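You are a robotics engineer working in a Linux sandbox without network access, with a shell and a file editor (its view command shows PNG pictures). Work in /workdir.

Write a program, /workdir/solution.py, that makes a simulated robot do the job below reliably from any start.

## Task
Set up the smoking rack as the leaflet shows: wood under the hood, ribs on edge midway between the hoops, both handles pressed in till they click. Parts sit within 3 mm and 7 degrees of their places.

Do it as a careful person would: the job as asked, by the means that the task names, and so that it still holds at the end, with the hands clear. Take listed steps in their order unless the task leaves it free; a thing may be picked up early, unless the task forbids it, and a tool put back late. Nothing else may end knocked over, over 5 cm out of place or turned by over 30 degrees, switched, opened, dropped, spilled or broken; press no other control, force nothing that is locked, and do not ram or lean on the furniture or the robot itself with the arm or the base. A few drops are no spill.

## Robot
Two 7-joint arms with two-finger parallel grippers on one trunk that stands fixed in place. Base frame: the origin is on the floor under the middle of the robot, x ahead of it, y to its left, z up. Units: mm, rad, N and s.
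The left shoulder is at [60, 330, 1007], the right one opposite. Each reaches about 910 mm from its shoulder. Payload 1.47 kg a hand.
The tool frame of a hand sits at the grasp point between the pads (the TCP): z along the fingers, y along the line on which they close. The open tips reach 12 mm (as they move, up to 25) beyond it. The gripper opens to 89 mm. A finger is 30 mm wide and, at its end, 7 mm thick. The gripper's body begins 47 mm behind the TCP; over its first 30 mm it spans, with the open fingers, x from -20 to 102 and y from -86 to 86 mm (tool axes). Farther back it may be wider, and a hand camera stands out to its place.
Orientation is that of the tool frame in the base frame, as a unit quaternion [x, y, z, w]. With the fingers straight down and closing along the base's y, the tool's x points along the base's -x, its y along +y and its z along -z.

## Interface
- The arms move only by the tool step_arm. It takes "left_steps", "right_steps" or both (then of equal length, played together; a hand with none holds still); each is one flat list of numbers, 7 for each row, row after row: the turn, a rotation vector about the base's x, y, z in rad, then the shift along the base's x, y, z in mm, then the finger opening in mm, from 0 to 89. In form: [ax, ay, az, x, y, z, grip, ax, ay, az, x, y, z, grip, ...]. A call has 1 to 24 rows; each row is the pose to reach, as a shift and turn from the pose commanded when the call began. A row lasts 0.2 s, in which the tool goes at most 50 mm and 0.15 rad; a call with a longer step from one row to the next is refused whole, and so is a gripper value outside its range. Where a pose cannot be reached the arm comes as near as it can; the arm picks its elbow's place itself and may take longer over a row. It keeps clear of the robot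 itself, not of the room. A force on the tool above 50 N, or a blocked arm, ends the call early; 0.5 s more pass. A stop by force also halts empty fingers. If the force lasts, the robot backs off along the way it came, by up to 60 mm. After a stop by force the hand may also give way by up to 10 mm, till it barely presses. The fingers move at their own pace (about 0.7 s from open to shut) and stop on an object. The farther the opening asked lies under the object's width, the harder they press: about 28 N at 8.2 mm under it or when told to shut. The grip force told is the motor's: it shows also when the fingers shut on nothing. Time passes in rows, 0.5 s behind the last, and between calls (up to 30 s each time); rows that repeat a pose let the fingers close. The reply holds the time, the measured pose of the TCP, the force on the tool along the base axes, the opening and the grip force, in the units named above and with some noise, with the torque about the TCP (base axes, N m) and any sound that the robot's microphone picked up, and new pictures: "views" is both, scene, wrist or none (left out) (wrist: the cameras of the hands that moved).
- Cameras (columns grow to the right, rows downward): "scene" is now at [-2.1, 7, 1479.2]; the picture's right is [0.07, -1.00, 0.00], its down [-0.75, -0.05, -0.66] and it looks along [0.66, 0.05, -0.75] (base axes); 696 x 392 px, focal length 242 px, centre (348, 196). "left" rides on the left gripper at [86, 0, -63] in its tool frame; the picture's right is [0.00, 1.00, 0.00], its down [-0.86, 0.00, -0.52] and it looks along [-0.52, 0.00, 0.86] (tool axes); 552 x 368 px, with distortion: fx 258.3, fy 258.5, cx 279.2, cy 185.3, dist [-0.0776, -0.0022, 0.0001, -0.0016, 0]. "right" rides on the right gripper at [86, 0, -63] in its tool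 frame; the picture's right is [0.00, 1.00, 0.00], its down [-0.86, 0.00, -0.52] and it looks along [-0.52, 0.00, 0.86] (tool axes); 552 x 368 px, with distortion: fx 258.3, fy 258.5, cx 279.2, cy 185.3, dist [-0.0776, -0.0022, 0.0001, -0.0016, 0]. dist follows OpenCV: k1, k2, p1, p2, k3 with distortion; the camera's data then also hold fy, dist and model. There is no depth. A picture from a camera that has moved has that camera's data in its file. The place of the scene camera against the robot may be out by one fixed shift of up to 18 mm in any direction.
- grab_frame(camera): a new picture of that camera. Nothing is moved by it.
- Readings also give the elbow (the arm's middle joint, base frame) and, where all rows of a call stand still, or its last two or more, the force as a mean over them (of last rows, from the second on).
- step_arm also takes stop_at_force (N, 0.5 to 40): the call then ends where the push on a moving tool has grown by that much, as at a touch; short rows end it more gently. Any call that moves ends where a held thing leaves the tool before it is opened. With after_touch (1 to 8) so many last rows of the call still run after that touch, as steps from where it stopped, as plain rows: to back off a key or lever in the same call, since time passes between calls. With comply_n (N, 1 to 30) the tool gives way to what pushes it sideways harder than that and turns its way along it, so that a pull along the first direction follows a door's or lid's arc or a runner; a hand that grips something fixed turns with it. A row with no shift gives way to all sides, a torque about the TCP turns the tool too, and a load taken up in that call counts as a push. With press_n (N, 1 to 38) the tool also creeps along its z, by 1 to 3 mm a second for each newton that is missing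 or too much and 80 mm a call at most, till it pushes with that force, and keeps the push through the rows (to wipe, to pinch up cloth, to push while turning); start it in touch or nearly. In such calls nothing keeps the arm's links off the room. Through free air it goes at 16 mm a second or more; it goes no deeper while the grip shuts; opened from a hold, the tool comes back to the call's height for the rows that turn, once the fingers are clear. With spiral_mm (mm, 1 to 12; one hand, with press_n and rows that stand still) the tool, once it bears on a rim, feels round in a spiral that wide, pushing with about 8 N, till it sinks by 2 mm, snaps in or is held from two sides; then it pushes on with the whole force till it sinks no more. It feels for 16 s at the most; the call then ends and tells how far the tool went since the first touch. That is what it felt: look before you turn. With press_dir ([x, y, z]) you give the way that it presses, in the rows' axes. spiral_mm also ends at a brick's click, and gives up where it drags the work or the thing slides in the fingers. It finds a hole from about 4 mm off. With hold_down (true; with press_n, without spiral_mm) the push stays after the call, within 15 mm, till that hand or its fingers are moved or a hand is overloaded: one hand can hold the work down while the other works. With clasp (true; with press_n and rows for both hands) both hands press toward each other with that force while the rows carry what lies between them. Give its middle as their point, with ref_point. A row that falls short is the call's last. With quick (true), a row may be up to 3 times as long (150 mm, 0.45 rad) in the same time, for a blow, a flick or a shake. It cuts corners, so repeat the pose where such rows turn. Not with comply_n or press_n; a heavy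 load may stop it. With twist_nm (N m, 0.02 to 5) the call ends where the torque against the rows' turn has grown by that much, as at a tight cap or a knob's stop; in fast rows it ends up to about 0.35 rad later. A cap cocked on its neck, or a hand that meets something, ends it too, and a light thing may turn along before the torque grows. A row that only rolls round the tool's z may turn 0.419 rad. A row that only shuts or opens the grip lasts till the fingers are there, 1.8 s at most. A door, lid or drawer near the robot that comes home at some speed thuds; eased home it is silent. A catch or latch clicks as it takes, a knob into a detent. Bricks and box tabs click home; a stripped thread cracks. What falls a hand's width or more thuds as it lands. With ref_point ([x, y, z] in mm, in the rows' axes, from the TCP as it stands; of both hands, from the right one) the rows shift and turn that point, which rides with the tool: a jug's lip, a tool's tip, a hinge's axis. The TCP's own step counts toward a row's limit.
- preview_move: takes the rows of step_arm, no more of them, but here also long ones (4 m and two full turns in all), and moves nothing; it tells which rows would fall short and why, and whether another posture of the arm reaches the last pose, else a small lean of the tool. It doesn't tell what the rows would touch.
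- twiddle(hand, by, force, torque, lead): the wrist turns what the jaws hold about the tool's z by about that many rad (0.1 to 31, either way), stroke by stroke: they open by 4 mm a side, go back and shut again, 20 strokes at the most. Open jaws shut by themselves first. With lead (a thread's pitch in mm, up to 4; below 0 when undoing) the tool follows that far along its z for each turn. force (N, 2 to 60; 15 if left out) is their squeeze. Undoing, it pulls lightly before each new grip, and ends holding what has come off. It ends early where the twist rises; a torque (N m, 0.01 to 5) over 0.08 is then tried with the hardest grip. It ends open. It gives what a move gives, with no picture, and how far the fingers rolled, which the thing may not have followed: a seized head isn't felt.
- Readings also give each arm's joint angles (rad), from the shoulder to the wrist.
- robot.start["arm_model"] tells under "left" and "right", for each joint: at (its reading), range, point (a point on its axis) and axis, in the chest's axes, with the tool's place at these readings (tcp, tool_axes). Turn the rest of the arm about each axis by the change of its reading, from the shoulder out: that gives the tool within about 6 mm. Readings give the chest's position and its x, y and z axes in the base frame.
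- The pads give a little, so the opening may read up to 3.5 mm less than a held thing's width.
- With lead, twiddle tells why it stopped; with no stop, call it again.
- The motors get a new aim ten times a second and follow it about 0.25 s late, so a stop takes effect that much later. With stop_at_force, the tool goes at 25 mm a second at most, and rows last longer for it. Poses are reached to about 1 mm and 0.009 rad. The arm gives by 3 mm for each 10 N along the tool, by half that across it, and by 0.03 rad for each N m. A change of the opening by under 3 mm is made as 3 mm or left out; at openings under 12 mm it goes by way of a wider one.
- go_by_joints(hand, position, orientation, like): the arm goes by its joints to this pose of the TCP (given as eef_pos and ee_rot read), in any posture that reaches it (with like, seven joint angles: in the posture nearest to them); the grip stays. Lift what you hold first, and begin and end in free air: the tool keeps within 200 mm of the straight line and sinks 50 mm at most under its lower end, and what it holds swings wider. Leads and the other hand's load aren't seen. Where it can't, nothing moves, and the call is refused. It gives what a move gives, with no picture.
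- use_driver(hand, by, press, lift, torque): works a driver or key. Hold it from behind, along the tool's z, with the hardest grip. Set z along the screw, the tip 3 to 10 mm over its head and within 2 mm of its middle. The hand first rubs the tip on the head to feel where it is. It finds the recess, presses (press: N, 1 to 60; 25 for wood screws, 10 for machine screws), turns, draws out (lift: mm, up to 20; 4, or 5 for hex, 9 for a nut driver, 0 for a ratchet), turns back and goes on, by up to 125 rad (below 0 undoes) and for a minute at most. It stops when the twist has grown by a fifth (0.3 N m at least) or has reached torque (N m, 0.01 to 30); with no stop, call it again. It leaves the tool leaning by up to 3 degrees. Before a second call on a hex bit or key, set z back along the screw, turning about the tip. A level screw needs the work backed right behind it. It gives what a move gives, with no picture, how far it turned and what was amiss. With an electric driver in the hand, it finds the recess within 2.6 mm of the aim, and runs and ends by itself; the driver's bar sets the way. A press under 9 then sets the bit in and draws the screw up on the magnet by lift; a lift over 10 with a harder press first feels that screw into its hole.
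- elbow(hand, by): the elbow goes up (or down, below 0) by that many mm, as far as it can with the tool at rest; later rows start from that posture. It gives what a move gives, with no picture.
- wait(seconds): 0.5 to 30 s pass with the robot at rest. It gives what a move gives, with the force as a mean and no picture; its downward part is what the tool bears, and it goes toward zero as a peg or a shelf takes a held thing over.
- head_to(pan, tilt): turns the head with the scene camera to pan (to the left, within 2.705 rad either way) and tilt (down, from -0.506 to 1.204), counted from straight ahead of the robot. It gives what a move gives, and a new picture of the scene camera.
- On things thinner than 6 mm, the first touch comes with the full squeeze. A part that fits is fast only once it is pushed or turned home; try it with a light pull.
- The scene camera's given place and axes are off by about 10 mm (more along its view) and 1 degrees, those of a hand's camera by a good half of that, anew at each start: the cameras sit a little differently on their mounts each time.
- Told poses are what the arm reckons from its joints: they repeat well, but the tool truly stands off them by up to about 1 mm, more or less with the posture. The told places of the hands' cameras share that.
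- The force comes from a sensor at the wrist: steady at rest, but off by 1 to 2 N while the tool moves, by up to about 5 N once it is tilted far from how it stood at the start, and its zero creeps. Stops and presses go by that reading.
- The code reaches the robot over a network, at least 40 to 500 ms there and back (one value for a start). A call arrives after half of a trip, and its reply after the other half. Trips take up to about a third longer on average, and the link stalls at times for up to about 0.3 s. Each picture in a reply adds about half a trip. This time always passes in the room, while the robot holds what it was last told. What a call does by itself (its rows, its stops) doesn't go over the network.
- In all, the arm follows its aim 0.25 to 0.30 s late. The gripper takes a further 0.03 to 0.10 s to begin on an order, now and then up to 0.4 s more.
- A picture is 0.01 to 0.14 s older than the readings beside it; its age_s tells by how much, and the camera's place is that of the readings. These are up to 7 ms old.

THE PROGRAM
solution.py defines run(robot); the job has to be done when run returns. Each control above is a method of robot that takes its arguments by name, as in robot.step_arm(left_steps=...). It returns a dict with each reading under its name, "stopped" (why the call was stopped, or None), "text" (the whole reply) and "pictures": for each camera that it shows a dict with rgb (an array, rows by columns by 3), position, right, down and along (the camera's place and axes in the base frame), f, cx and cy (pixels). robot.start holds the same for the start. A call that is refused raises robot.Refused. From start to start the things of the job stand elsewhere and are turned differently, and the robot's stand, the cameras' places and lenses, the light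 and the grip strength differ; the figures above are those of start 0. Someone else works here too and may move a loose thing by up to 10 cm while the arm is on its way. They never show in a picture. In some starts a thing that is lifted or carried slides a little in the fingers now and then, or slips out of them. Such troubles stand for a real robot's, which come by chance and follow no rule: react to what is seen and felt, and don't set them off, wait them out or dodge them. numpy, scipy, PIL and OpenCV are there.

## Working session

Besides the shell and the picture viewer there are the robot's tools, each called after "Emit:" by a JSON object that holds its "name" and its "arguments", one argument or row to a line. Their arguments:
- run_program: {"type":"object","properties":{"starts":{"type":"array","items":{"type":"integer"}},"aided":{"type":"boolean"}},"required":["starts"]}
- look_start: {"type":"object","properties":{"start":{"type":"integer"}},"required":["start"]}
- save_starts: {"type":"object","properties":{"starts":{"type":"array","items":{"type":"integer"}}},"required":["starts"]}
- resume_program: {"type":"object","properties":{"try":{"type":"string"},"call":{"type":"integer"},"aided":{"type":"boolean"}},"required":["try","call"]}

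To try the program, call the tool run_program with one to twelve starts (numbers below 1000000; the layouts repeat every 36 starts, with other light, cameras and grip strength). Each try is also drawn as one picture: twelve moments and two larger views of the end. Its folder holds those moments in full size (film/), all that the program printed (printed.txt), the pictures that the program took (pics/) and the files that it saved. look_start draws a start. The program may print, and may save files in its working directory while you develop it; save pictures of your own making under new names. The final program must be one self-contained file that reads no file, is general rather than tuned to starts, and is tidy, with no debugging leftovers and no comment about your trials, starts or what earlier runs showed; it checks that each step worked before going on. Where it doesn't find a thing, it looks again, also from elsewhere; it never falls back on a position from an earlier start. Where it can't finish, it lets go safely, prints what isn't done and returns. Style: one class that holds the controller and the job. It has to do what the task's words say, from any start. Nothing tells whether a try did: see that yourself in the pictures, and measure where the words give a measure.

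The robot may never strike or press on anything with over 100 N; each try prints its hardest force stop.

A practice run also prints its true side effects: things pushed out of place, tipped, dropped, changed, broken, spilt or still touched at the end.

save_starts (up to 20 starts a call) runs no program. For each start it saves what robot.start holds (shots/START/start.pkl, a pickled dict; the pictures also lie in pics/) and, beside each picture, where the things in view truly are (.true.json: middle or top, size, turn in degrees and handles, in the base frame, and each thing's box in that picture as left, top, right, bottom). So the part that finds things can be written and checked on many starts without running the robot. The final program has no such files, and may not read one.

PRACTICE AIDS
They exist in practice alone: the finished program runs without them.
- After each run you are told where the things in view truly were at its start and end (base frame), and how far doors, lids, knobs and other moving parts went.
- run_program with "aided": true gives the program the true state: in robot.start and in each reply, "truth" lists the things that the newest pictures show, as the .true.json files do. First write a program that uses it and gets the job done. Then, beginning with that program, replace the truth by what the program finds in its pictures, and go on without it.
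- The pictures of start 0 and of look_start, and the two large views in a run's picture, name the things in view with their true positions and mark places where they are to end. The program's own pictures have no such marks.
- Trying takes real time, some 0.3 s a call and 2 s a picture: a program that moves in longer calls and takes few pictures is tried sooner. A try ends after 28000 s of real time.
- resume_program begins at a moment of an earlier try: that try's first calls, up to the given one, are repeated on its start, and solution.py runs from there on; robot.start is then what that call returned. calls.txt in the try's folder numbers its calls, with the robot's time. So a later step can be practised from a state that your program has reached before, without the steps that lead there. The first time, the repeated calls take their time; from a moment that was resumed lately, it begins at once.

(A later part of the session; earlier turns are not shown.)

```bash
cd /workdir && cat mk.sh && sh mk.sh final && wc -l solution.py && awk 'length>104 {print FILENAME": "FNR": "length}' solution.py && sed -n 1,420p solution.py
```

```text
cd /workdir; cat src/a_geom.py src/a_vision.py src/a_edges.py src/b_motion.py src/c_plan.py src/d_see.py src/e_find.py src/f_track.py src/g_job.py > clean.py
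if [ "$1" = final ]; then cp clean.py solution.py; else cat clean.py src/z_dev.py > solution.py; fi
python3 -m py_compile solution.py && wc -l solution.py
1825 solution.py
1825 solution.py
solution.py: 578: 107
solution.py: 882: 106
solution.py: 918: 106
solution.py: 919: 107
solution.py: 950: 105
solution.py: 1052: 105
solution.py: 1056: 106
solution.py: 1250: 105
solution.py: 1524: 105
"""Sets up the smoking rack: wood, hood, hoops, ribs and handles, in the leaflet's order.

Lengths are in mm and angles in degrees. A pose is a 4 x 4 matrix. Every part has its origin
in its middle, x along its length, y across it and z up. The pan has its origin on the table,
x along its short side and y toward the wood cells, so that a seated part lies parallel to it.
"""
import contextlib
import functools
import itertools
from types import SimpleNamespace as Record

import cv2
import numpy as np
from scipy.optimize import least_squares
from scipy.spatial.transform import Rotation

TABLE = 740.0
UP, ORIGIN = np.array([0.0, 0.0, 1.0]), np.eye(4)
SIDE = {"left": 1, "right": -1}
OTHER = {"left": "right", "right": "left"}
CAMERA = (86.0, 0.0, -63.0)

PAN_FLOOR, SOCKET_TOP, LADDER_TOP, LADDER_Y = 5.0, 19.0, 16.0, 103.0
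HOOP_ROWS = (62.0, 18.0, -26.0, -70.0, -114.0)
GAP_ROWS = (40.0, -4.0, -48.0, -92.0)
HANDLE_ROWS = (146.0, -146.0)
HALF_SPAN = {"hoop": 35.0, "handle": 55.0}
SOCKETS = [(s * HALF_SPAN[kind], y) for kind, rows in (("hoop", HOOP_ROWS), ("handle", HANDLE_ROWS))
           for y in rows for s in (-1, 1)]
HOLDERS = [("hoop", y) for y in range(-115, 30, 36)] + [("handle", 71), ("handle", 115)]
BOARD_SOCKETS = [(s * HALF_SPAN[kind], y) for kind, y in HOLDERS for s in (-1, 1)]
SHADES = np.array([0.0, 0.2, 0.45, 0.65, 0.8, 0.92, 1.0])
BONES = (-37.5, -12.5, 12.5, 37.5)

# size; solids as (middle, half size, rounding); beams by which it can be taken however it lies,
# as (middle, axis, radius if round, cost); places in the pan; spots in the pan where it can wait
# for the other hand; how deep the pads may reach below its top; radius of the round bar that it
# is held by, if any; how high it hovers over its place; its play there; the push that overcomes
# a binding fit; how far above its seat it may seem to stand.
KINDS = {
    "chunk": Record(size=(29, 29, 29), solids=[((0, 0, 0), (14.5, 14.5, 14.5), 0)], beams=[],
                    places=[(x, LADDER_Y) for x in (55.5, 18.5, -18.5, -55.5)],
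                    waits=[(0, y) for y in GAP_ROWS], depths=(15, 12), bar=0,
                    hover=32, play=2.0, push=0, proud=2.8),
    "hood": Record(size=(159, 49, 37), solids=[((0, 0, 0), (79.5, 24.5, 18.5), 0)],
                   beams=[((x, 0, 0), 0, 0, 0) for x in (-60, -42, 42, 60)],
                   places=[(0, LADDER_Y)], waits=[(0, y) for y in HOOP_ROWS[1:4]],
                   depths=(21, 16), bar=0, hover=48, play=1.2, push=0, proud=3.5),
    "hoop": Record(size=(76, 6, 50),
                   solids=[((-35, 0, 0), (0, 0, 22), 3), ((35, 0, 0), (0, 0, 22), 3),
                           ((0, 0, 22), (35, 0, 0), 3)],
                   beams=[((x, 0, z), 2, 3, 0) for x in (-35, 35) for z in (-12, -2)]
                   + [((x, 0, 22), 0, 3, 3) for x in (-10, 0, 10)],
                   places=[(0, y) for y in HOOP_ROWS], waits=[(0, y) for y in HOOP_ROWS],
                   depths=(19, 15, 11), bar=3, hover=36, play=1.8, push=16, proud=4),
    "rib": Record(size=(100, 24, 58), solids=[((0, 0, 0), (46, 8, 25), 4)],
                  beams=[((x, 0, 0), axis, 0, 0) for x in (-32, 32) for axis in (0, 2)]
                  + [((x, 0, 0), 0, 0, 3) for x in (-15, 15)],
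                  places=[(0, y) for y in GAP_ROWS], waits=[(0, y) for y in GAP_ROWS],
                  depths=(12, 7), bar=0, hover=65, play=1.0, push=0, proud=3),
    "handle": Record(size=(117, 16, 88),
                     solids=[((-55, 0, -2), (0, 0, 38), 3.5), ((55, 0, -2), (0, 0, 38), 3.5),
                             ((0, 0, 36), (55, 0, 0), 3.5), ((0, 0, 36), (26, 0, 0), 8)],
                     beams=[((x, 0, z), 2, 3, 0) for x in (-55, 55) for z in (-24, -8, 8)]
                     + [((x, 0, 36), 0, 8, 1) for x in (-10, 10)],
                     places=[(0, y) for y in HANDLE_ROWS], waits=[(0, y) for y in HANDLE_ROWS],
                     depths=(24,), bar=8, hover=36, play=1.8, push=10, proud=6),
}
RIB_FREEBOARD = 7.0
MEETING = (600.0, 0.0, TABLE + 215)
PROBES = np.array([(0, 0), (0, 1), (0, -1), (1, 0), (-1, 0), (0, 2), (0, -2),
                   (1, 1), (-1, -1), (1, -1), (-1, 1)])
LEVEL, LOOSE = (9, 9, 9, 0.03, 0.03, 25), (9, 9, 9, 25, 25, 25)
COLOURED, FILLED = ("chunk", "rib", "handle"), 0.25
SURE = {"pan": 0.3, "board": 0.3, "chunk": 0.38, "hood": 0.38, "hoop": 0.35, "rib": 0.33,
        "handle": 0.34}
PAN_SOLIDS = ([((0, LADDER_Y, 8), (75.5, 20, 8), 0)]
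              + [((s * 87, 0, 7), (1, 157, 5), 2) for s in (-1, 1)]
              + [((0, s * 157, 7), (87, 1, 5), 2) for s in (-1, 1)]
              + [((x, y, 9), (4, 4, 7), 3) for x, y in SOCKETS])
BOARD_SOLIDS = [((x, y, 14), (4, 4, 7), 3) for x, y in BOARD_SOCKETS]


def pose(xyz=(0, 0, 0), yaw=0.0, pitch=0.0, roll=0.0):
    """A pose from a place and turns about z, y and x."""
    T = np.eye(4)
    T[:3, :3] = Rotation.from_euler("ZYX", [yaw, pitch, roll], degrees=True).as_matrix()
    T[:3, 3] = xyz
    return T


def nudge(x):
    """A pose from a shift and a rotation vector."""
    T = np.eye(4)
    T[:3, :3] = cv2.Rodrigues(np.radians(np.asarray(x[3:6], float)))[0]
    T[:3, 3] = x[:3]
    return T


def vector(T):
    """The shift and the rotation vector of a pose."""
    return np.r_[T[:3, 3], np.degrees(Rotation.from_matrix(T[:3, :3]).as_rotvec())]


def inverse(T):
    result = np.eye(4)
    result[:3, :3] = T[:3, :3].T
    result[:3, 3] = -T[:3, :3].T @ T[:3, 3]
    return result


def apply(T, points):
    return np.asarray(points, float) @ T[:3, :3].T + T[:3, 3]


def shifted(T, by):
    result = T.copy()
    result[:3, 3] += by
    return result


def heading(T):
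    return np.degrees(np.arctan2(T[1, 0], T[0, 0]))


def stiffness(spread, pivot):
    """How a thing resists shifts and turns in its own axes if it gives by spread at a pivot."""
    give = np.array([vector(inverse(pivot) @ nudge(x) @ pivot) for x in np.eye(6)]) / spread
    return give @ give.T


def tool_pose(xyz=(0, 0, 0), yaw=0.0, lean=0.0):
    """The hand with its camera toward yaw and its fingers leaning that way from straight down."""
    return pose(xyz, yaw, -lean, 180)


def rest_pose(hand):
    return tool_pose((540, 430 * SIDE[hand], 980), lean=20)


def nearer_hand(place):
    return "left" if place[1] > 0 else "right"


def viewpoint(target, yaw, lean, height, under=20.0):
    """The tool pose at a height from which the camera sees a place this far under the fingers' line."""
    T = tool_pose(yaw=yaw, lean=lean)
    eye, sight = apply(T, CAMERA), tool_pose(yaw=yaw, lean=lean - under)[:3, 2]
    return shifted(T, target - eye + sight * (TABLE + height + eye[2] - target[2]) / sight[2])


def tool_angles(T):
    return Rotation.from_matrix(T[:3, :3] * (1, -1, -1)).as_euler("ZYX", degrees=True)


def angle(T, other):
    return np.linalg.norm(vector(inverse(T) @ other)[3:])


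def between(start, goal, share):
    """A tool pose part way between two others; in a wide turn the camera goes by the front."""
    if angle(start, goal) < 60:
        return start @ nudge(share * vector(inverse(start) @ goal))
    angles = (1 - share) * tool_angles(start) + share * tool_angles(goal)
    return pose((1 - share) * start[:3, 3] + share * goal[:3, 3], *(angles + (0, 0, 180)))


@functools.cache
def symmetries(kind):
    """The turns that leave a part looking the same."""
    if kind != "chunk":
        return [pose(), pose(yaw=180)]
    tops = [pose(roll=r) for r in (0, 90, 180, 270)] + [pose(pitch=p) for p in (90, 270)]
    return [top @ pose(yaw=yaw) for top in tops for yaw in (0, 90, 180, 270)]


def upright(kind, T):
    """The same pose of a part, told so that its z points most nearly up."""
    return max((T @ turn for turn in symmetries(kind)), key=lambda S: S[2, 2] + 0.01 * S[0, 0])


def difference(kind, T, other):
    """The shift and the least angle from one pose of a part to another."""
    return apply(inverse(T), other[:3, 3]), min(angle(T, other @ turn) for turn in symmetries(kind))


def close(kind, T, other, distance, turn):
    """Whether two poses of a part agree within this distance and angle."""
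    return np.linalg.norm((T - other)[:3, 3]) < distance and difference(kind, T, other)[1] < turn


def overlap(kind, T, other):
    """Whether two poses of a part are too close to belong to different parts."""
    reach = np.maximum(0.7 * np.array(KINDS[kind].size), 12)
    return ((np.abs(apply(inverse(other), T[:3, 3])) < reach).all()
            and not (KINDS[kind].bar and difference(kind, T, other)[1] > 20))


def tilt(T):
    return np.degrees(np.arccos(np.clip(T[2, 2], -1, 1)))


def seat(kind, spot):
    """The pose in the pan of a part that stands on the floor at this spot."""
    return pose((*spot, PAN_FLOOR + KINDS[kind].size[2] / 2))


def goals(kind, spot):
    return [seat(kind, spot) @ turn for turn in symmetries(kind) if tilt(turn) < 1]


def stands_in(fixture, T):
    """Whether a part stands in the pan, or in the board's holders."""
    return (np.abs(apply(inverse(fixture), T[:3, 3])[:2]) < (80, 155)).all()


def on_table(T):
    return 400 < T[0, 3] < 980 and abs(T[1, 3]) < 750 and TABLE - 2 < T[2, 3] < TABLE + 110


def finger_length(opening):
    """How far the finger tips reach beyond the TCP."""
    return np.sqrt(55 ** 2 - (opening / 2 - 9) ** 2) - 30


def knuckle(opening):
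    """The outer line, as y and z in the tool frame, of the link that carries a finger."""
    return np.linspace((opening / 2 + 14, finger_length(opening) - 42),
                       (50 + 0.39 * opening, -33 - 0.37 * opening), 9)


@functools.cache
def hand_points(opening):
    """Points on the hand's surface in the tool frame."""
    def grid(xs, ys, zs):
        return np.array(list(itertools.product(xs, ys, zs)), float)

    y, tip, flare = opening / 2, finger_length(opening), knuckle(opening)
    finger = np.vstack([grid((-12, -6, 0, 6, 12), (y, y + 3.5, y + 7), [tip]),
                        grid((-15, 15), (y, y + 7), tip - np.arange(3, 42, 6)),
                        grid((-9, 0, 9), [y + 13], tip - np.arange(8, 42, 6))])
    link = np.array([(x, *yz) for x in (-13, 0, 13) for yz in [*flare, flare[-1] - (0, 15)]])
    body = np.vstack([grid((-24, -12, 0, 12, 24), np.linspace(-52, 52, 14), [-47]),
                      grid((-30, 30), np.linspace(-52, 52, 8), (-65, -90, -120, -150)),
                      grid((-55, -40), np.linspace(-28, 28, 8), (-75, -95, -115)),
                      grid((40, 55, 70, 85, 102), np.linspace(-20, 20, 6), (-56, -80))])
    mirror = np.array([1, -1, 1])
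    return np.vstack([finger, finger * mirror, link, link * mirror, body])


def placed_solids(T, solids):
    """Rounded boxes in the base frame, as (base-to-box pose, half size, rounding)."""
    to_own = inverse(T)
    return [(shifted(to_own, np.negative(middle)), np.array(half, float), r)
            for middle, half, r in solids]


def skeleton(kind, T):
    """Points throughout the cores of a part's solids, and the height of its lowest spot."""
    grid = np.array(list(itertools.product(np.linspace(-1, 1, 7), repeat=3)))
    cores = [(apply(T, np.unique(middle + grid * half, axis=0)), r)
             for middle, half, r in KINDS[kind].solids]
    return np.vstack([core for core, _ in cores]), min(core[:, 2].min() - r for core, r in cores)


def clearance(points, solids):
    """The least distance of points from rounded boxes; below zero inside one."""
    least = np.inf
    middle = points.mean(0)
    spread = np.linalg.norm(points - middle, axis=1).max()
    for to_box, half, r in solids:
        if np.linalg.norm(apply(to_box, middle)) - np.linalg.norm(half) - r - spread < 45:
            d = np.abs(apply(to_box, points)) - half
            outside = np.linalg.norm(np.maximum(d, 0), axis=1)
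            least = min(least, (outside + np.minimum(d.max(1), 0)).min() - r)
    return least


def stretch(hand, tool):
    """How far the wrist is from the shoulder at this tool pose; the arm is straight at 649."""
    along = tool[:3, 2]
    flange = tool[:3, 3] - 247 * along - (60, 330 * SIDE[hand], 1007)
    axial = flange @ along
    return np.hypot(axial, np.linalg.norm(flange - axial * along) - 76)


def strain(hand, tool):
    """A cost for how awkward a tool pose is; infinite beyond the arm's means."""
    yaw = abs(heading(tool))
    if yaw > 115 or tool[2, 2] > -0.55 or tool[2, 0] < -0.15:
        return np.inf
    far = max(stretch(hand, tool), stretch(hand, shifted(tool, 40 * UP)))
    return max(0, far - 585) / 10 + max(0, far - 620) / 4 + (yaw / 80) ** 2 if far < 636 else np.inf


def grasp_on(beam, width, top, lean, depth, cost, gap=0.0):
    """A grasp across a beam: a pose in the part's frame with x along it and z toward the hand.

    The part's surface lies top above the beam's middle; the finger tips reach depth below that.
    Held so, it has to be let go from gap above its place.
    """
    sag = 12 * np.sin(np.radians(abs(lean))) + 3 * (1 - np.cos(np.radians(lean)))
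    tip = beam @ tool_pose((lean / 5, 0, top - depth + sag), lean=lean)
    return Record(tool=tip @ pose((0, 0, -finger_length(width))), beam=beam,
                  width=width, depth=depth, cost=cost, gap=gap)


def grasps(kind):
    """The ways to hold an upright part from above, by which it can be put in its place."""
    spec, found = KINDS[kind], []
    rolls = (0, -12, 12, -24, 24, -36, 36) if spec.bar else (0,)
    offsets = (0, 5) if kind == "chunk" else (0, -14, 14)
    for lean, roll, depth, offset in itertools.product(
            (8, 18, 28, 38, 48), rolls, spec.depths, offsets):
        cost = (abs(lean - 18) / 12 + abs(roll) / 8 + 12 * abs(offset) / spec.size[0]
                + (spec.depths[0] - depth) / 3 + 15 * (depth < 10))
        beam = pose((offset, 0, spec.size[2] / 2 - spec.bar), roll=roll)
        gap = depth - RIB_FREEBOARD if kind == "rib" else 0
        found.append(grasp_on(beam, spec.size[1], spec.bar, lean, depth, cost, gap))
    return found


def odd_grasps(kind, toward):
    """The ways to hold a part by any of its beams, from about this direction in its frame."""
    size, found = KINDS[kind].size, []
    for (middle, axis, radius, cost), sign in itertools.product(KINDS[kind].beams, (1, -1)):
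        x = sign * np.eye(3)[axis]
        z = toward - x * (toward @ x)
        if np.linalg.norm(z) < 0.5:
            continue
        z = unit(z if radius else z * np.eye(3)[np.abs(z).argmax()])
        beam = pose(middle)
        beam[:3, :3] = np.c_[x, np.cross(z, x), z]
        width = 2 * radius or np.abs(beam[:3, 1]) @ size
        top = radius or np.abs(z) @ size / 2 - z @ middle
        if width < 70 and top < 35:
            found += [grasp_on(beam @ pose(roll=roll), width, top, lean, min(top, 12) + bite,
                               cost + abs(lean) / 15 + abs(roll) / 8 + 12 / bite)
                      for roll in ((0, -12, 12, -24, 24) if radius else (0,))
                      for lean in (-20, 0, 10, 20, 30, 42) for bite in (14, 9, 5, 2.2)]
    return found


def room(T, grasp, spare, solids, floor=TABLE + 5):
    """The hand's clearance on its way in to a grasp of a part at T, with spare mm of opening."""
    points = apply(grasp.tool, hand_points(grasp.width + spare))
    points = apply(T, np.vstack([points + grasp.beam[:3, 2] * d for d in (0, 8, 18, 30)]))
    return clearance(points, solids) if points[:, 2].min() > floor else -np.inf


def release(grasp):
    """How far the fingers open to let go of a part in the pan."""
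    return max(14, grasp.width + 6)


def room_to_let_go(kind, T, grasp, solids):
    """The hand's clearance as it leaves a part at T; it has followed a wire a little way down."""
    rise = -2.5 if KINDS[kind].bar else grasp.gap
    return room(shifted(T, rise * UP), grasp, release(grasp) - grasp.width, solids)


def can_meet(kind, one, other, margin):
    """Whether two hands can come to and leave these grasps of a part, clear of each other."""
    def clear(moving, still):
        points = np.vstack([apply(moving.tool, hand_points(moving.width + 12) - back * UP)
                            for back in (0, 12, 30)])
        return (clearance(points, placed_solids(np.eye(4), KINDS[kind].solids)) > margin - 4
                and clearance(points, arm_solids(still.tool, still.width)) > margin)

    return one.tool[:3, 2] @ other.tool[:3, 2] < 0.5 and clear(other, one) and clear(one, other)


def tumbles(kind):
    """Poses in which a fallen part may lie: on the table, against things or on top of them."""
    for pitch, roll in itertools.product(range(-40, 41, 20), np.arange(0, 181, 22.5)):
        slanted = pose(pitch=pitch, roll=roll)
        height = TABLE + 6 - skeleton(kind, slanted)[1]
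        for lift in (0, 25, 50) if abs(pitch) < 30 and abs(roll - 90) < 30 else (0,):
            for yaw in range(0, 360, 6):
                yield pose((0, 0, height + lift), yaw) @ slanted


def unit(vectors):
    return vectors / (np.linalg.norm(vectors, axis=-1, keepdims=True) + 1e-9)


def best(fits):
    return max(fits, key=lambda fit: fit.score)


def merit(fit):
    return fit.good * fit.score * fit.seen ** 0.3


def line(start, end, step=4.0):
    """Points along a line, each followed by the line's direction."""
    way = np.subtract(end, start, dtype=float)
    count = max(1, round(np.linalg.norm(way) / step))
    shares = (np.arange(count)[:, None] + 0.5) / count
    return np.c_[start + way * shares, np.tile(unit(way), (count, 1))]


def ring(middle, radius, count, first=0.0, span=2 * np.pi, squash=1.0):
    """Points round a level circle or ellipse, each followed by its direction there."""
    angles = first + span * (np.arange(count) + 0.5) / count
    cos, sin, zero = np.cos(angles), np.sin(angles), np.zeros(count)
    return np.c_[middle + radius * np.c_[cos, squash * sin, zero],
                 unit(np.c_[-sin, squash * cos, zero])]


def edges(curves, eye, cue=0, radius=0.0):
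    """Rows of point, normal and cue for curves seen from eye, or for both flanks of round bars.

    The normal stands across the curve and the line of sight. The cue is 1 where the thing's
    own colour ends along the normal, -1 where it begins, and 0 for any kind of edge.
    """
    curve = np.vstack(curves)
    normals = unit(np.cross(curve[:, 3:], eye - curve[:, :3]))
    return np.vstack([np.c_[curve[:, :3] + radius * n, n, np.full(len(n), cue)]
                      for n in ([normals, -normals] if radius else [normals])])
```

```bash
cd /workdir && sed -n 420,900p solution.py
```

```text
                      for n in ([normals, -normals] if radius else [normals])])


def outline(corners, eye, cue, step=3.5):
    """The outline of the convex body with these corners."""
    look = unit(corners.mean(0) - eye)
    across = unit(np.cross(look, np.eye(3)[np.abs(look).argmin()]))
    rays = corners - eye
    flat = rays @ np.c_[across, np.cross(look, across)] / (rays @ look)[:, None] * (rays @ look).mean()
    order = cv2.convexHull(flat.astype(np.float32), returnPoints=False)[:, 0]
    order = np.r_[order, order[0]]
    lengths = np.r_[0, np.cumsum(np.linalg.norm(np.diff(flat[order], axis=0), axis=1))]
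    at = np.interp(np.arange(step / 2, lengths[-1], step), lengths, np.arange(len(order)))
    first, ways = corners[order[at.astype(int)]], np.diff(corners[order], axis=0)[at.astype(int)]
    rows = edges([np.c_[first + ways * (at % 1)[:, None], ways]], eye, cue)
    rows[:, 3:6] *= np.sign(((rows[:, :3] - corners.mean(0)) * rows[:, 3:6]).sum(1))[:, None]
    return rows


def creases(size, eye):
    """The edges of a box between two faces that are both in view."""
    half, curves = np.array(size) / 2, [np.zeros((0, 6))]
    for axis, s, t in itertools.product(range(3), (-1, 1), (-1, 1)):
        along, a, b = np.roll(np.eye(3), -axis, axis=0) * [[1], [s], [t]]
        middle = (a + b) * half
        if (unit(eye - middle) @ np.c_[a, b]).min() > 0.15:
            curves.append(line(middle - along * (half - 2), middle + along * (half - 2)))
    return edges(curves, eye)


def mirrored(points):
    """Points of one octant with their mirror images in the others."""
    return np.vstack([np.multiply(points, signs) for signs in itertools.product((-1, 1), repeat=3)])


def socket_edges(spots, eye, foot, top, radius, bore=None):
    """The rims, flanks and feet of upright sockets."""
    curves = []
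    for x, y in spots:
        curves += [ring((x, y, top), r, n) for r, n in ((radius, 18), (bore, 8)) if r]
        toward = np.arctan2(eye[1] - y, eye[0] - x)
        if np.hypot(eye[0] - x, eye[1] - y) > 0.25 * eye[2]:
            curves.append(ring((x, y, foot), radius, 6, toward - 1.2, 2.4))
            for angle in (toward - 1.5, toward + 1.5):
                spot = (x + radius * np.cos(angle), y + radius * np.sin(angle))
                curves.append(line((*spot, foot), (*spot, top - 4), 5))
    return edges(curves, eye)


def pan_edges(eye):
    curves = []
    for s in (-1, 1):
        curves += [line((s * 87.4, -140, 13), (s * 87.4, 140, 13), 7),
                   line((-70, s * 157.2, 13), (70, s * 157.2, 13), 7)]
        for wall in (-1.4, 1.4):
            y = LADDER_Y + s * 18.5 + wall
            curves.append(line((-72, y, LADDER_TOP), (72, y, LADDER_TOP), 6))
    for x, wall in itertools.product(np.arange(-74, 75, 37), (-1.4, 1.4)):
        curves.append(line((x + wall, LADDER_Y - 14, LADDER_TOP),
                           (x + wall, LADDER_Y + 14, LADDER_TOP), 5))
    return np.vstack([edges(curves, eye),
                      socket_edges(SOCKETS, eye, PAN_FLOOR, SOCKET_TOP, 7.4, 4.75)])


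def pixels(view, points):
    """Where points in the camera's frame lie in its picture."""
    depth = np.maximum(points[..., 2], 1e-3)
    x, y = points[..., 0] / depth, points[..., 1] / depth
    k1, k2, p1, p2, k3 = view.dist
    r = np.minimum(x * x + y * y, 3.3)
    gain = 1 + r * (k1 + r * (k2 + r * k3))
    bent = np.stack([x * gain + 2 * p1 * x * y + p2 * (r + 2 * x * x),
                     y * gain + p1 * (r + 2 * y * y) + 2 * p2 * x * y], -1)
    return (bent * view.focal + view.centre).astype(np.float32)


def sample(image, where):
    return cv2.remap(image, where, None, cv2.INTER_LINEAR)


def in_picture(view, where, border=4):
    return ((where > border) & (where < np.array(view.lab.shape[1::-1]) - 1 - border)).all(-1)


def hidden(points, eye, solids):
    """Which points lie behind or inside one of the boxes, seen from eye."""
    to_box = np.array([solid[0][:3] for solid in solids]).swapaxes(0, 1)
    size = np.array([half + r for _, half, r in solids]).T[..., None]
    origin = (to_box @ np.r_[eye, 1])[..., None]
    slowness = 1 / (to_box[..., :3] @ (points - eye).T + 1e-9)
    middle, half = -origin * slowness, size * np.abs(slowness)
    enter, leave = (middle - half).max(0), (middle + half).min(0)
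    return ((enter < leave) & (enter < 0.995) & (leave > 0)).any(0)


def hand_solids(tool, opening):
    """The hand, as boxes that hide things from a camera."""
    y, tip = opening / 2, finger_length(opening)
    finger = [((0, y + 4, tip - 21), (15.5, 4, 22)), ((0, y + 11, tip - 28), (10, 3.5, 21))]
    finger += [((0, out - 9, back - 9), (14, 10, 10)) for out, back in knuckle(opening)[::2]]
    boxes = [(np.multiply(middle, (1, s, 1)), half, 0) for middle, half in finger for s in (-1, 1)]
    return placed_solids(tool, boxes + [((0, 0, -115), (34, 54, 66), 0)])


def arm_solids(tool, opening):
    """The hand with its camera and wrist, as the other hand meets it."""
    return hand_solids(tool, opening) + placed_solids(
        tool, [((68, 0, -72), (35, 22, 18), 0), ((-42, 0, -95), (14, 29, 22), 0),
               ((0, 0, -250), (15, 15, 60), 40)])


def direction_field(image, faint):
    """Edge directions as double angles, of length one where an edge is well above faint."""
    gx, gy = (np.atleast_3d(cv2.Scharr(image, -1, *order)) / 32 for order in ((1, 0), (0, 1)))
    xx, yy, xy = (gx * gx).sum(2), (gy * gy).sum(2), (gx * gy).sum(2)
    return np.dstack([xx - yy, 2 * xy]) / (xx + yy + faint ** 2)[..., None]


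def chroma(rgb):
    """Red over green and green over blue, as logarithms, which shadows hardly change."""
    return -np.diff(np.log(rgb + 0.05), axis=-1)


def double_angle(normals):
    x, y = unit(normals).T
    return np.c_[x * x - y * y, 2 * x * y]


def correlate(field, cells, normals):
    """How well edges at these offsets, with these normals, agree with a field at each spot."""
    cells = np.round(cells).astype(int)
    low = np.minimum(cells.min(0), 0)
    kernel = np.zeros((*(np.maximum(cells.max(0), 0) - low + 1)[::-1], 2), np.float32)
    kernel[tuple((cells - low).T[::-1])] = double_angle(normals)
    return sum(cv2.filter2D(field[..., i], -1, kernel[..., i], anchor=(-low).tolist(),
                            borderType=cv2.BORDER_CONSTANT) for i in (0, 1))


def find_edges(view, colour, where, normals, cues, reach):
    """For each expected edge: how far along its normal the nearest real one is, and how clear."""
    steps = np.arange(-reach - 1, reach + 1.01, 0.5, dtype=np.float32)
    normals = normals.astype(np.float32)
    probes = where[:, None] + normals[:, None] * steps[:, None]
    aside = (normals[:, ::-1] * np.float32([-1, 1]))[:, None]

    profile = sum(sample(view.lab, probes + k * aside) for k in (-1, 0, 1)) / 3
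    strength = np.linalg.norm(profile[:, 2:] - profile[:, :-2], axis=2) / view.grain
    if cues.any():
        inward = 1.5 * normals[:, None] * cues[:, None, None].astype(np.float32)
        fall = sample(colour, probes[:, 1:-1] - inward) - sample(colour, probes[:, 1:-1] + inward)
        trust = np.where(cues[:, None] == 0, 1, np.clip((fall - 0.08) / 0.25, 0, 1))[:, 1:-1]
    else:
        trust = np.ones_like(strength[:, 1:-1])
    before, here, after = strength[:, :-2], strength[:, 1:-1], strength[:, 2:]
    merit = trust * ((here >= after) & (here > before)) * np.minimum(here, 4 + 0.2 * here)
    merit = merit * np.exp(-0.5 * (steps[2:-2] / (0.6 * reach)) ** 2)
    peak = (np.arange(len(where)), merit.argmax(1))
    a, b, c = before[peak], here[peak], after[peak]
    offset = steps[2:-2][peak[1]] + np.clip(0.25 * (a - c) / np.minimum(a - 2 * b + c, -1e-6), -0.25, 0.25)
    return offset, np.clip((b - 0.7) / 2.3, 0, 1) * (merit[peak] > 0) * trust[peak]


def board_edges(eye):
    return socket_edges(BOARD_SOCKETS, eye, 10, 24, 7.4, 4.9)


def chunk_edges(eye):
    corners = mirrored([np.roll((14.5, 13.5, 13.5), i) for i in range(3)])
    return np.vstack([outline(corners, eye, 1, 3), creases((28.4,) * 3, eye)])


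def hood_edges(eye):
    rows = [outline(mirrored([(79.5, 24.5, 18.5)]), eye, 0, 4), creases((159, 49, 37), eye)]
    if eye[2] > 40:
        rows.append(edges([ring((x, y, 18.5), 2.75, 6, x) for x in range(-63, 64, 14)
                           for y in (-12, 0, 12)], eye))
    return np.vstack(rows)


def rib_edges(eye):
    corners = mirrored(np.vstack([ring((37.5, 0, z), r, 5, -0.2, 2.0, 0.92)[:, :3]
                                  for z, r in ((24, 12.3), (27, 11), (28.5, 9))]))
    rows = [outline(corners, eye, 1, 4)]
    if eye[2] > 50:
        bones = edges([ring((x, 0, 29), 7, 12, squash=0.55) for x in BONES], eye, -1)
        inward = np.repeat([(x, 0, 29) for x in BONES], 12, axis=0) - bones[:, :3]
        bones[:, 3:6] *= -np.sign((inward * bones[:, 3:6]).sum(1))[:, None]
        rows.append(bones)
    return np.vstack(rows)


def wire(half_span, foot, top, bend, gap):
    """The middle line of a wire arch, less a gap in the middle of its bar."""
    corner = ring((half_span - bend, top - bend, 0), bend, 5, 0, np.pi / 2)[:, [0, 2, 1, 3, 5, 4]]
    half = np.vstack([line((half_span, 0, foot), (half_span, 0, top - bend), 3), corner,
                      line((gap, 0, top), (half_span - bend, 0, top), 3)])
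    return [half, half * (-1, 1, 1, -1, 1, 1)]


def hoop_edges(eye):
    return edges(wire(35, -24, 22, 11, 0), eye, radius=2.9)


def handle_edges(eye):
    disc = ring((0, 0, 0), 1, 16)[:, [2, 0, 1]]
    sleeve = np.vstack([disc * r + (s * x, 0, 36) for x, r in ((27.5, 8), (29, 6.8)) for s in (-1, 1)])
    return np.vstack([outline(sleeve, eye, 1, 2), edges(wire(55, -43, 36, 12, 32), eye, radius=2.9)])


EDGES = {"pan": pan_edges, "board": board_edges, "chunk": chunk_edges, "hood": hood_edges,
         "hoop": hoop_edges, "rib": rib_edges, "handle": handle_edges}



class Setback(Exception):
    """A step didn't go as planned; the job goes on from a fresh look."""


class GiveUp(Exception):
    """The job can't be finished."""


class SmokingRack:
    """The robot's controller and its job."""

    def __init__(self, robot):
        self.robot = robot
        self.state = dict(robot.start)
        self.grip = {hand: 89.0 for hand in SIDE}
        self.mount = {hand: np.eye(4) for hand in SIDE}
        self.grey = {hand: np.zeros((len(SHADES), 2)) for hand in SIDE}
        self.grasps = {kind: grasps(kind) for kind in KINDS}
        self.pan = self.board = None
        self.parts = [Record(kind=kind, pose=None, last=None, spot=None, placed=False,
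                             failures=0, presses=0)
                      for kind, spec in KINDS.items() for _ in spec.places]
        self.supply = {}
        self.random = np.random.default_rng(0)
        self.catches = 0

    # ---- Moving ----

    def call(self, control, **arguments):
        """Uses one of the robot's controls; keeps the readings and counts the catches that hold."""
        reply = getattr(self.robot, control)(**arguments)
        self.state.update(reply)
        heard = str(reply.get("heard"))
        self.catches += heard.count("snap") - heard.count("pop")
        return reply

    def tool(self, hand):
        T = np.eye(4)
        T[:3, :3] = Rotation.from_quat(self.state[hand + "_ee_rot"]).as_matrix()
        T[:3, 3] = self.state[hand + "_eef_pos"]
        return T

    def opening(self, hand):
        return self.state[hand + "_opening"]

    def force(self, hand):
        return np.array(self.state[hand + "_ft_force"], float)

    def rows(self, hand, steps, **options):
        """Plays rows of (turn, shift); returns why they were stopped, if they were."""
        flat = [float(v) for step in steps for v in (*step, self.grip[hand])]
        return self.call("step_arm", **{hand + "_steps": flat}, **options)["stopped"]

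    def shift(self, hand, by, step=10.0, hold=2, **options):
        """Moves the hand's aim in a straight line."""
        count = int(np.clip(np.ceil(np.linalg.norm(by) / step), 1, 21))
        shares = [*np.arange(1, count + 1) / count, *[1] * hold]
        return self.rows(hand, [(0, 0, 0, *np.multiply(by, s)) for s in shares], **options)

    def move(self, hand, goal, step=45.0, hold=0, **options):
        """Moves the tool straight to a pose; returns why it was stopped, if it was."""
        start = self.tool(hand)
        way = goal[:3, 3] - start[:3, 3]
        turn = 20 * max(angle(end, between(end, other, 0.05))
                        for end, other in ((start, goal), (goal, start)))
        count = int(np.ceil(max(np.linalg.norm(way) / step, turn / 6, 1)))
        steps = [(*np.radians(vector(between(start, goal, share) @ inverse(start))[3:]),
                  *way * share) for share in np.arange(1, min(count, 20) + 1) / count]
        if count <= 20:
            return self.rows(hand, steps + steps[-1:] * hold, **options)
        stopped = self.rows(hand, steps, **options)
        if stopped or self.miss(hand, between(start, goal, 20 / count)) > 40:
            return stopped or "out of reach"
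        return self.move(hand, goal, step, hold, **options)

    def miss(self, hand, goal):
        """How far the tool is from a pose, with a degree counted as a millimetre."""
        return np.linalg.norm(vector(inverse(goal) @ self.tool(hand)))

    def settle(self, hand, goal, within=0.35):
        """Brings the tool exactly to a nearby pose in free air."""
        for _ in range(3):
            if self.miss(hand, goal) < within:
                return
            if self.move(hand, goal, step=20, hold=2):
                raise Setback("the hand met something")
        if self.miss(hand, goal) > 2:
            raise Setback("the hand can't reach its aim")

    def tool_at(self, hand, joints):
        """The tool's pose at these joint angles."""
        arm, T = self.robot.start["arm_model"][hand], pose(self.state["chest position"])
        for axis, point, change in zip(arm["axis"], arm["point"], np.subtract(joints, arm["at"])):
            turn = nudge(np.r_[0, 0, 0, np.degrees(change) * np.array(axis)])
            T = T @ shifted(turn, point - apply(turn, point))
        tool = pose(arm["tcp"])
        tool[:3, :3] = np.array(arm["tool_axes"]).T
        return T @ tool

    def posture(self, hand, goal, near=None):
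        """Solves for the joints at a tool pose: elbow up and wrist untwisted, or else near these."""
        arm = self.robot.start["arm_model"][hand]
        low, high = np.array(arm["range"]).T
        weights = np.r_[1, 1, 1, 0.5, 0.5, 0.5, [40] * 7]
        if near is None:
            x, y, _ = goal[:3, 3] - self.state["chest position"] - arm["point"][1]
            near = (np.arctan2(y, x) * arm["axis"][0][2], 0.5, 0, 1.7, 0, 1.2, 0)
            weights = (1, 1, 1, 4, 4, 4, 0, 0, 4, 0, 2, 0, 0)
        return least_squares(
            lambda q: np.r_[vector(inverse(goal) @ self.tool_at(hand, q)), q - near] * weights,
            np.clip(near, low, high), bounds=(low, high), max_nfev=40)

    def swing(self, hand, goal, joints, splits=3):
        """Goes by the joints; in stages where the tool would sag or the arm can't do it at once."""
        way = np.linspace(self.state[hand + "_joint angles"], joints, 9)
        heights = [self.tool_at(hand, q)[2, 3] for q in way]
        if not splits or min(heights) > min(heights[0], heights[-1]) - 10:
            with contextlib.suppress(self.robot.Refused):
                return self.call("go_by_joints", hand=hand, position=goal[:3, 3].tolist(),
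                                 orientation=Rotation.from_matrix(goal[:3, :3]).as_quat().tolist(),
                                 like=joints.tolist())["stopped"]
        if not splits:
            return self.move(hand, goal)
        midway = self.posture(hand, between(self.tool(hand), goal, 0.5), way[4]).x
        return (self.swing(hand, self.tool_at(hand, midway), midway, splits - 1)
                or self.swing(hand, goal, joints, splits - 1))

    def travel(self, hand, goal, hang=25.0):
        """Takes the tool to a pose over all that is on the way; it carries hang mm below it."""
        here, there = self.tool(hand), goal[:3, 3]
        track = np.linspace(here[:2, 3], there[:2], 12)
        tops = [part.pose[2, 3] + np.abs(part.pose[2, :3]) @ KINDS[part.kind].size / 2
                for part in self.parts if part.pose is not None
                and np.linalg.norm(track - part.pose[:2, 3], axis=1).min() < 200]
        level = max(tops + [TABLE + 45]) + 25 + hang
        start, end = (shifted(T, max(0, level - T[2, 3]) * UP) for T in (here, goal))
        if (self.miss(hand, start) > 2 and self.move(hand, start)
                or self.swing(hand, end, self.posture(hand, end).x)
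                or self.miss(hand, goal) > 2 and self.move(hand, goal, hold=1)):
            raise Setback("the arm was stopped on its way")

    def rest(self, hand):
        """Takes an empty hand out of the other's way."""
        if self.miss(hand, rest_pose(hand)) > 20:
            self.travel(hand, rest_pose(hand))

    def set_grip(self, hand, opening):
        self.grip[hand] = float(np.clip(opening, 0, 89))
        self.shift(hand, (0, 0, 0), hold=3)

    def press(self, hand, force):
        """Pushes straight down with this force, giving way sideways."""
        return self.rows(hand, [(0,) * 6] * 11, press_n=force, press_dir=[0, 0, -1], comply_n=2)


    # ---- Planning: which hand takes which part where, and how ----

    def of_kind(self, kind):
        return [part for part in self.parts if part.kind == kind]

    def part_solids(self, without=None):
        return [solid for part in self.parts if part is not without and part.pose is not None
                for solid in placed_solids(part.pose, KINDS[part.kind].solids)]

    def solids(self, without=None):
        """All on the table that the hand must not touch, and that may hide a part."""
        return (placed_solids(self.pan, PAN_SOLIDS) + placed_solids(self.board, BOARD_SOLIDS)
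                + self.part_solids(without))

    def whim(self, part):
        """A random cost that makes the hand try another way after setbacks with a part."""
        return self.random.uniform(0, np.clip(2 * part.failures, 0, 6))

    def plan(self, part, start, spot, hands=SIDE):
        """The best way for one hand to bring a part from a pose to a spot in the pan, if any."""
        kind = part.kind
        skews = (0, -10, 10) if kind == "chunk" else (0,)
        starts = [(abs(skew) / 3 + tilt(start @ turn) ** 2 / 300, start @ turn @ pose(yaw=skew))
                  for turn in symmetries(kind) if tilt(start @ turn) < 56 for skew in skews]
        options, ends = [], goals(kind, spot)
        for hand, grasp in itertools.product(hands, self.grasps[kind]):
            picks = [(cost + strain(hand, T @ grasp.tool), T) for cost, T in starts]
            puts = [(strain(hand, self.pan @ T @ grasp.tool), T) for T in ends]
            options += [(grasp.cost + a + b + self.whim(part), hand, grasp, source, goal)
                        for a, source in picks for b, goal in puts if a + b < np.inf]
        solids, choice = self.solids(part), None
        for cost, hand, grasp, source, goal in sorted(options, key=lambda option: option[0]):
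            if choice and cost >= choice.cost:
                break
            at_goal = room_to_let_go(kind, self.pan @ goal, grasp, solids)
            if at_goal < 0.5:
                continue
            for spare, extra in ((14, 0), (8, 1.5)):
                at_source = room(source, grasp, spare, solids)
                total = cost + extra + 1.5 * max(0, 4 - at_source) + max(0, 2.5 - at_goal)
                if at_source > 0 and (choice is None or total < choice.cost):
                    choice = Record(cost=total, part=part, hand=hand, grasp=grasp, source=source,
                                    goal=goal, spare=spare, spot=spot, place=spot, fallen=False)
        return choice

    def plan_relay(self, part, spot):
        """The first of two moves that bring a part to its place by way of a spot in the pan."""
        others = [other.pose for other in self.of_kind(part.kind) if other.pose is not None]
        choice = None
        for wait in KINDS[part.kind].waits:
            waiting = self.pan @ seat(part.kind, wait)
            if wait == spot or any(overlap(part.kind, T, waiting) for T in others):
                continue
            first = self.plan(part, part.pose, wait)
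            second = first and self.plan(part, waiting, spot, [OTHER[first.hand]])
            if second and (choice is None or first.cost + second.cost + 8 < choice.cost):
                choice = first
                choice.cost, choice.place = first.cost + second.cost + 8, spot
        return choice

    def plan_rescue(self, part, spot):
        """The best way to pick up a fallen part that the hands then turn upright, if any."""
        lowest = skeleton(part.kind, part.pose)[1]
        T, floor = shifted(part.pose, max(0, TABLE - lowest) * UP), np.clip(lowest, TABLE, TABLE + 10)
        options = [(grasp.cost + strain(hand, T @ grasp.tool) + self.whim(part) + 12, hand, grasp)
                   for grasp in odd_grasps(part.kind, T[2, :3]) for hand in SIDE]
        solids, choice = self.solids(part) + placed_solids(T, KINDS[part.kind].solids), None
        for cost, hand, grasp in sorted(options, key=lambda option: option[0]):
            if cost >= (choice.cost if choice else np.inf):
                break
            for spare in (14, 7):
                clear = room(T, grasp, spare, solids, floor)
                total = cost + 1.5 * max(0, 5 - clear)
                if clear > -1 and (choice is None or total < choice.cost):
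                    choice = Record(cost=total, part=part, hand=hand, grasp=grasp, source=T,
                                    goal=None, spare=spare, spot=spot, place=spot, fallen=True)
        return choice

    def plan_part(self, part, spot):
        """The best first move of a part on its way to a place, if there is any."""
        moves = [self.plan(part, part.pose, spot)]
        if not moves[0] or moves[0].cost > 10 and not self.nearly_there(moves[0]):
            moves.append(self.plan_relay(part, spot))
            if tilt(part.pose) > 15 or not any(moves):
                moves.append(self.plan_rescue(part, spot))
        return min(filter(None, moves), key=lambda move: move.cost, default=None)

    def nearly_there(self, move):
        """Whether a move only has to shift its part a little."""
        return not move.fallen and (
            np.abs(vector(inverse(self.pan @ move.goal) @ move.source)) < (9, 9, 13, 12, 12, 12)).all()

    def free_places(self, kind):
        """The places for a kind of part that are yet to be filled, the farthest from the supply first."""
        taken = [part.spot for part in self.of_kind(kind) if part.placed]
        supply = apply(inverse(self.pan), self.supply[kind])
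        return sorted((spot for spot in KINDS[kind].places if spot not in taken),
                      key=lambda spot: -abs(spot[1] - 9 * supply[1]) - spot[0] / 9)

    def next_move(self, kind):
        """The next move for this kind of part, if there is any."""
        loose = [part for part in self.of_kind(kind) if not part.placed]
        strays = [part for part in loose if stands_in(self.pan, part.pose)]
        for spot in self.free_places(kind):
            there = [part for part in loose if overlap(kind, part.pose, self.pan @ seat(kind, spot))]
            for movers in [there] if there else [strays, loose]:
                if moves := list(filter(None, (self.plan_part(part, spot) for part in movers))):
                    return min(moves, key=lambda move: move.cost)
        return None

    def plan_shove(self, part):
        """How shut finger tips can push a part that no hand can take to where one can, if at all."""
```

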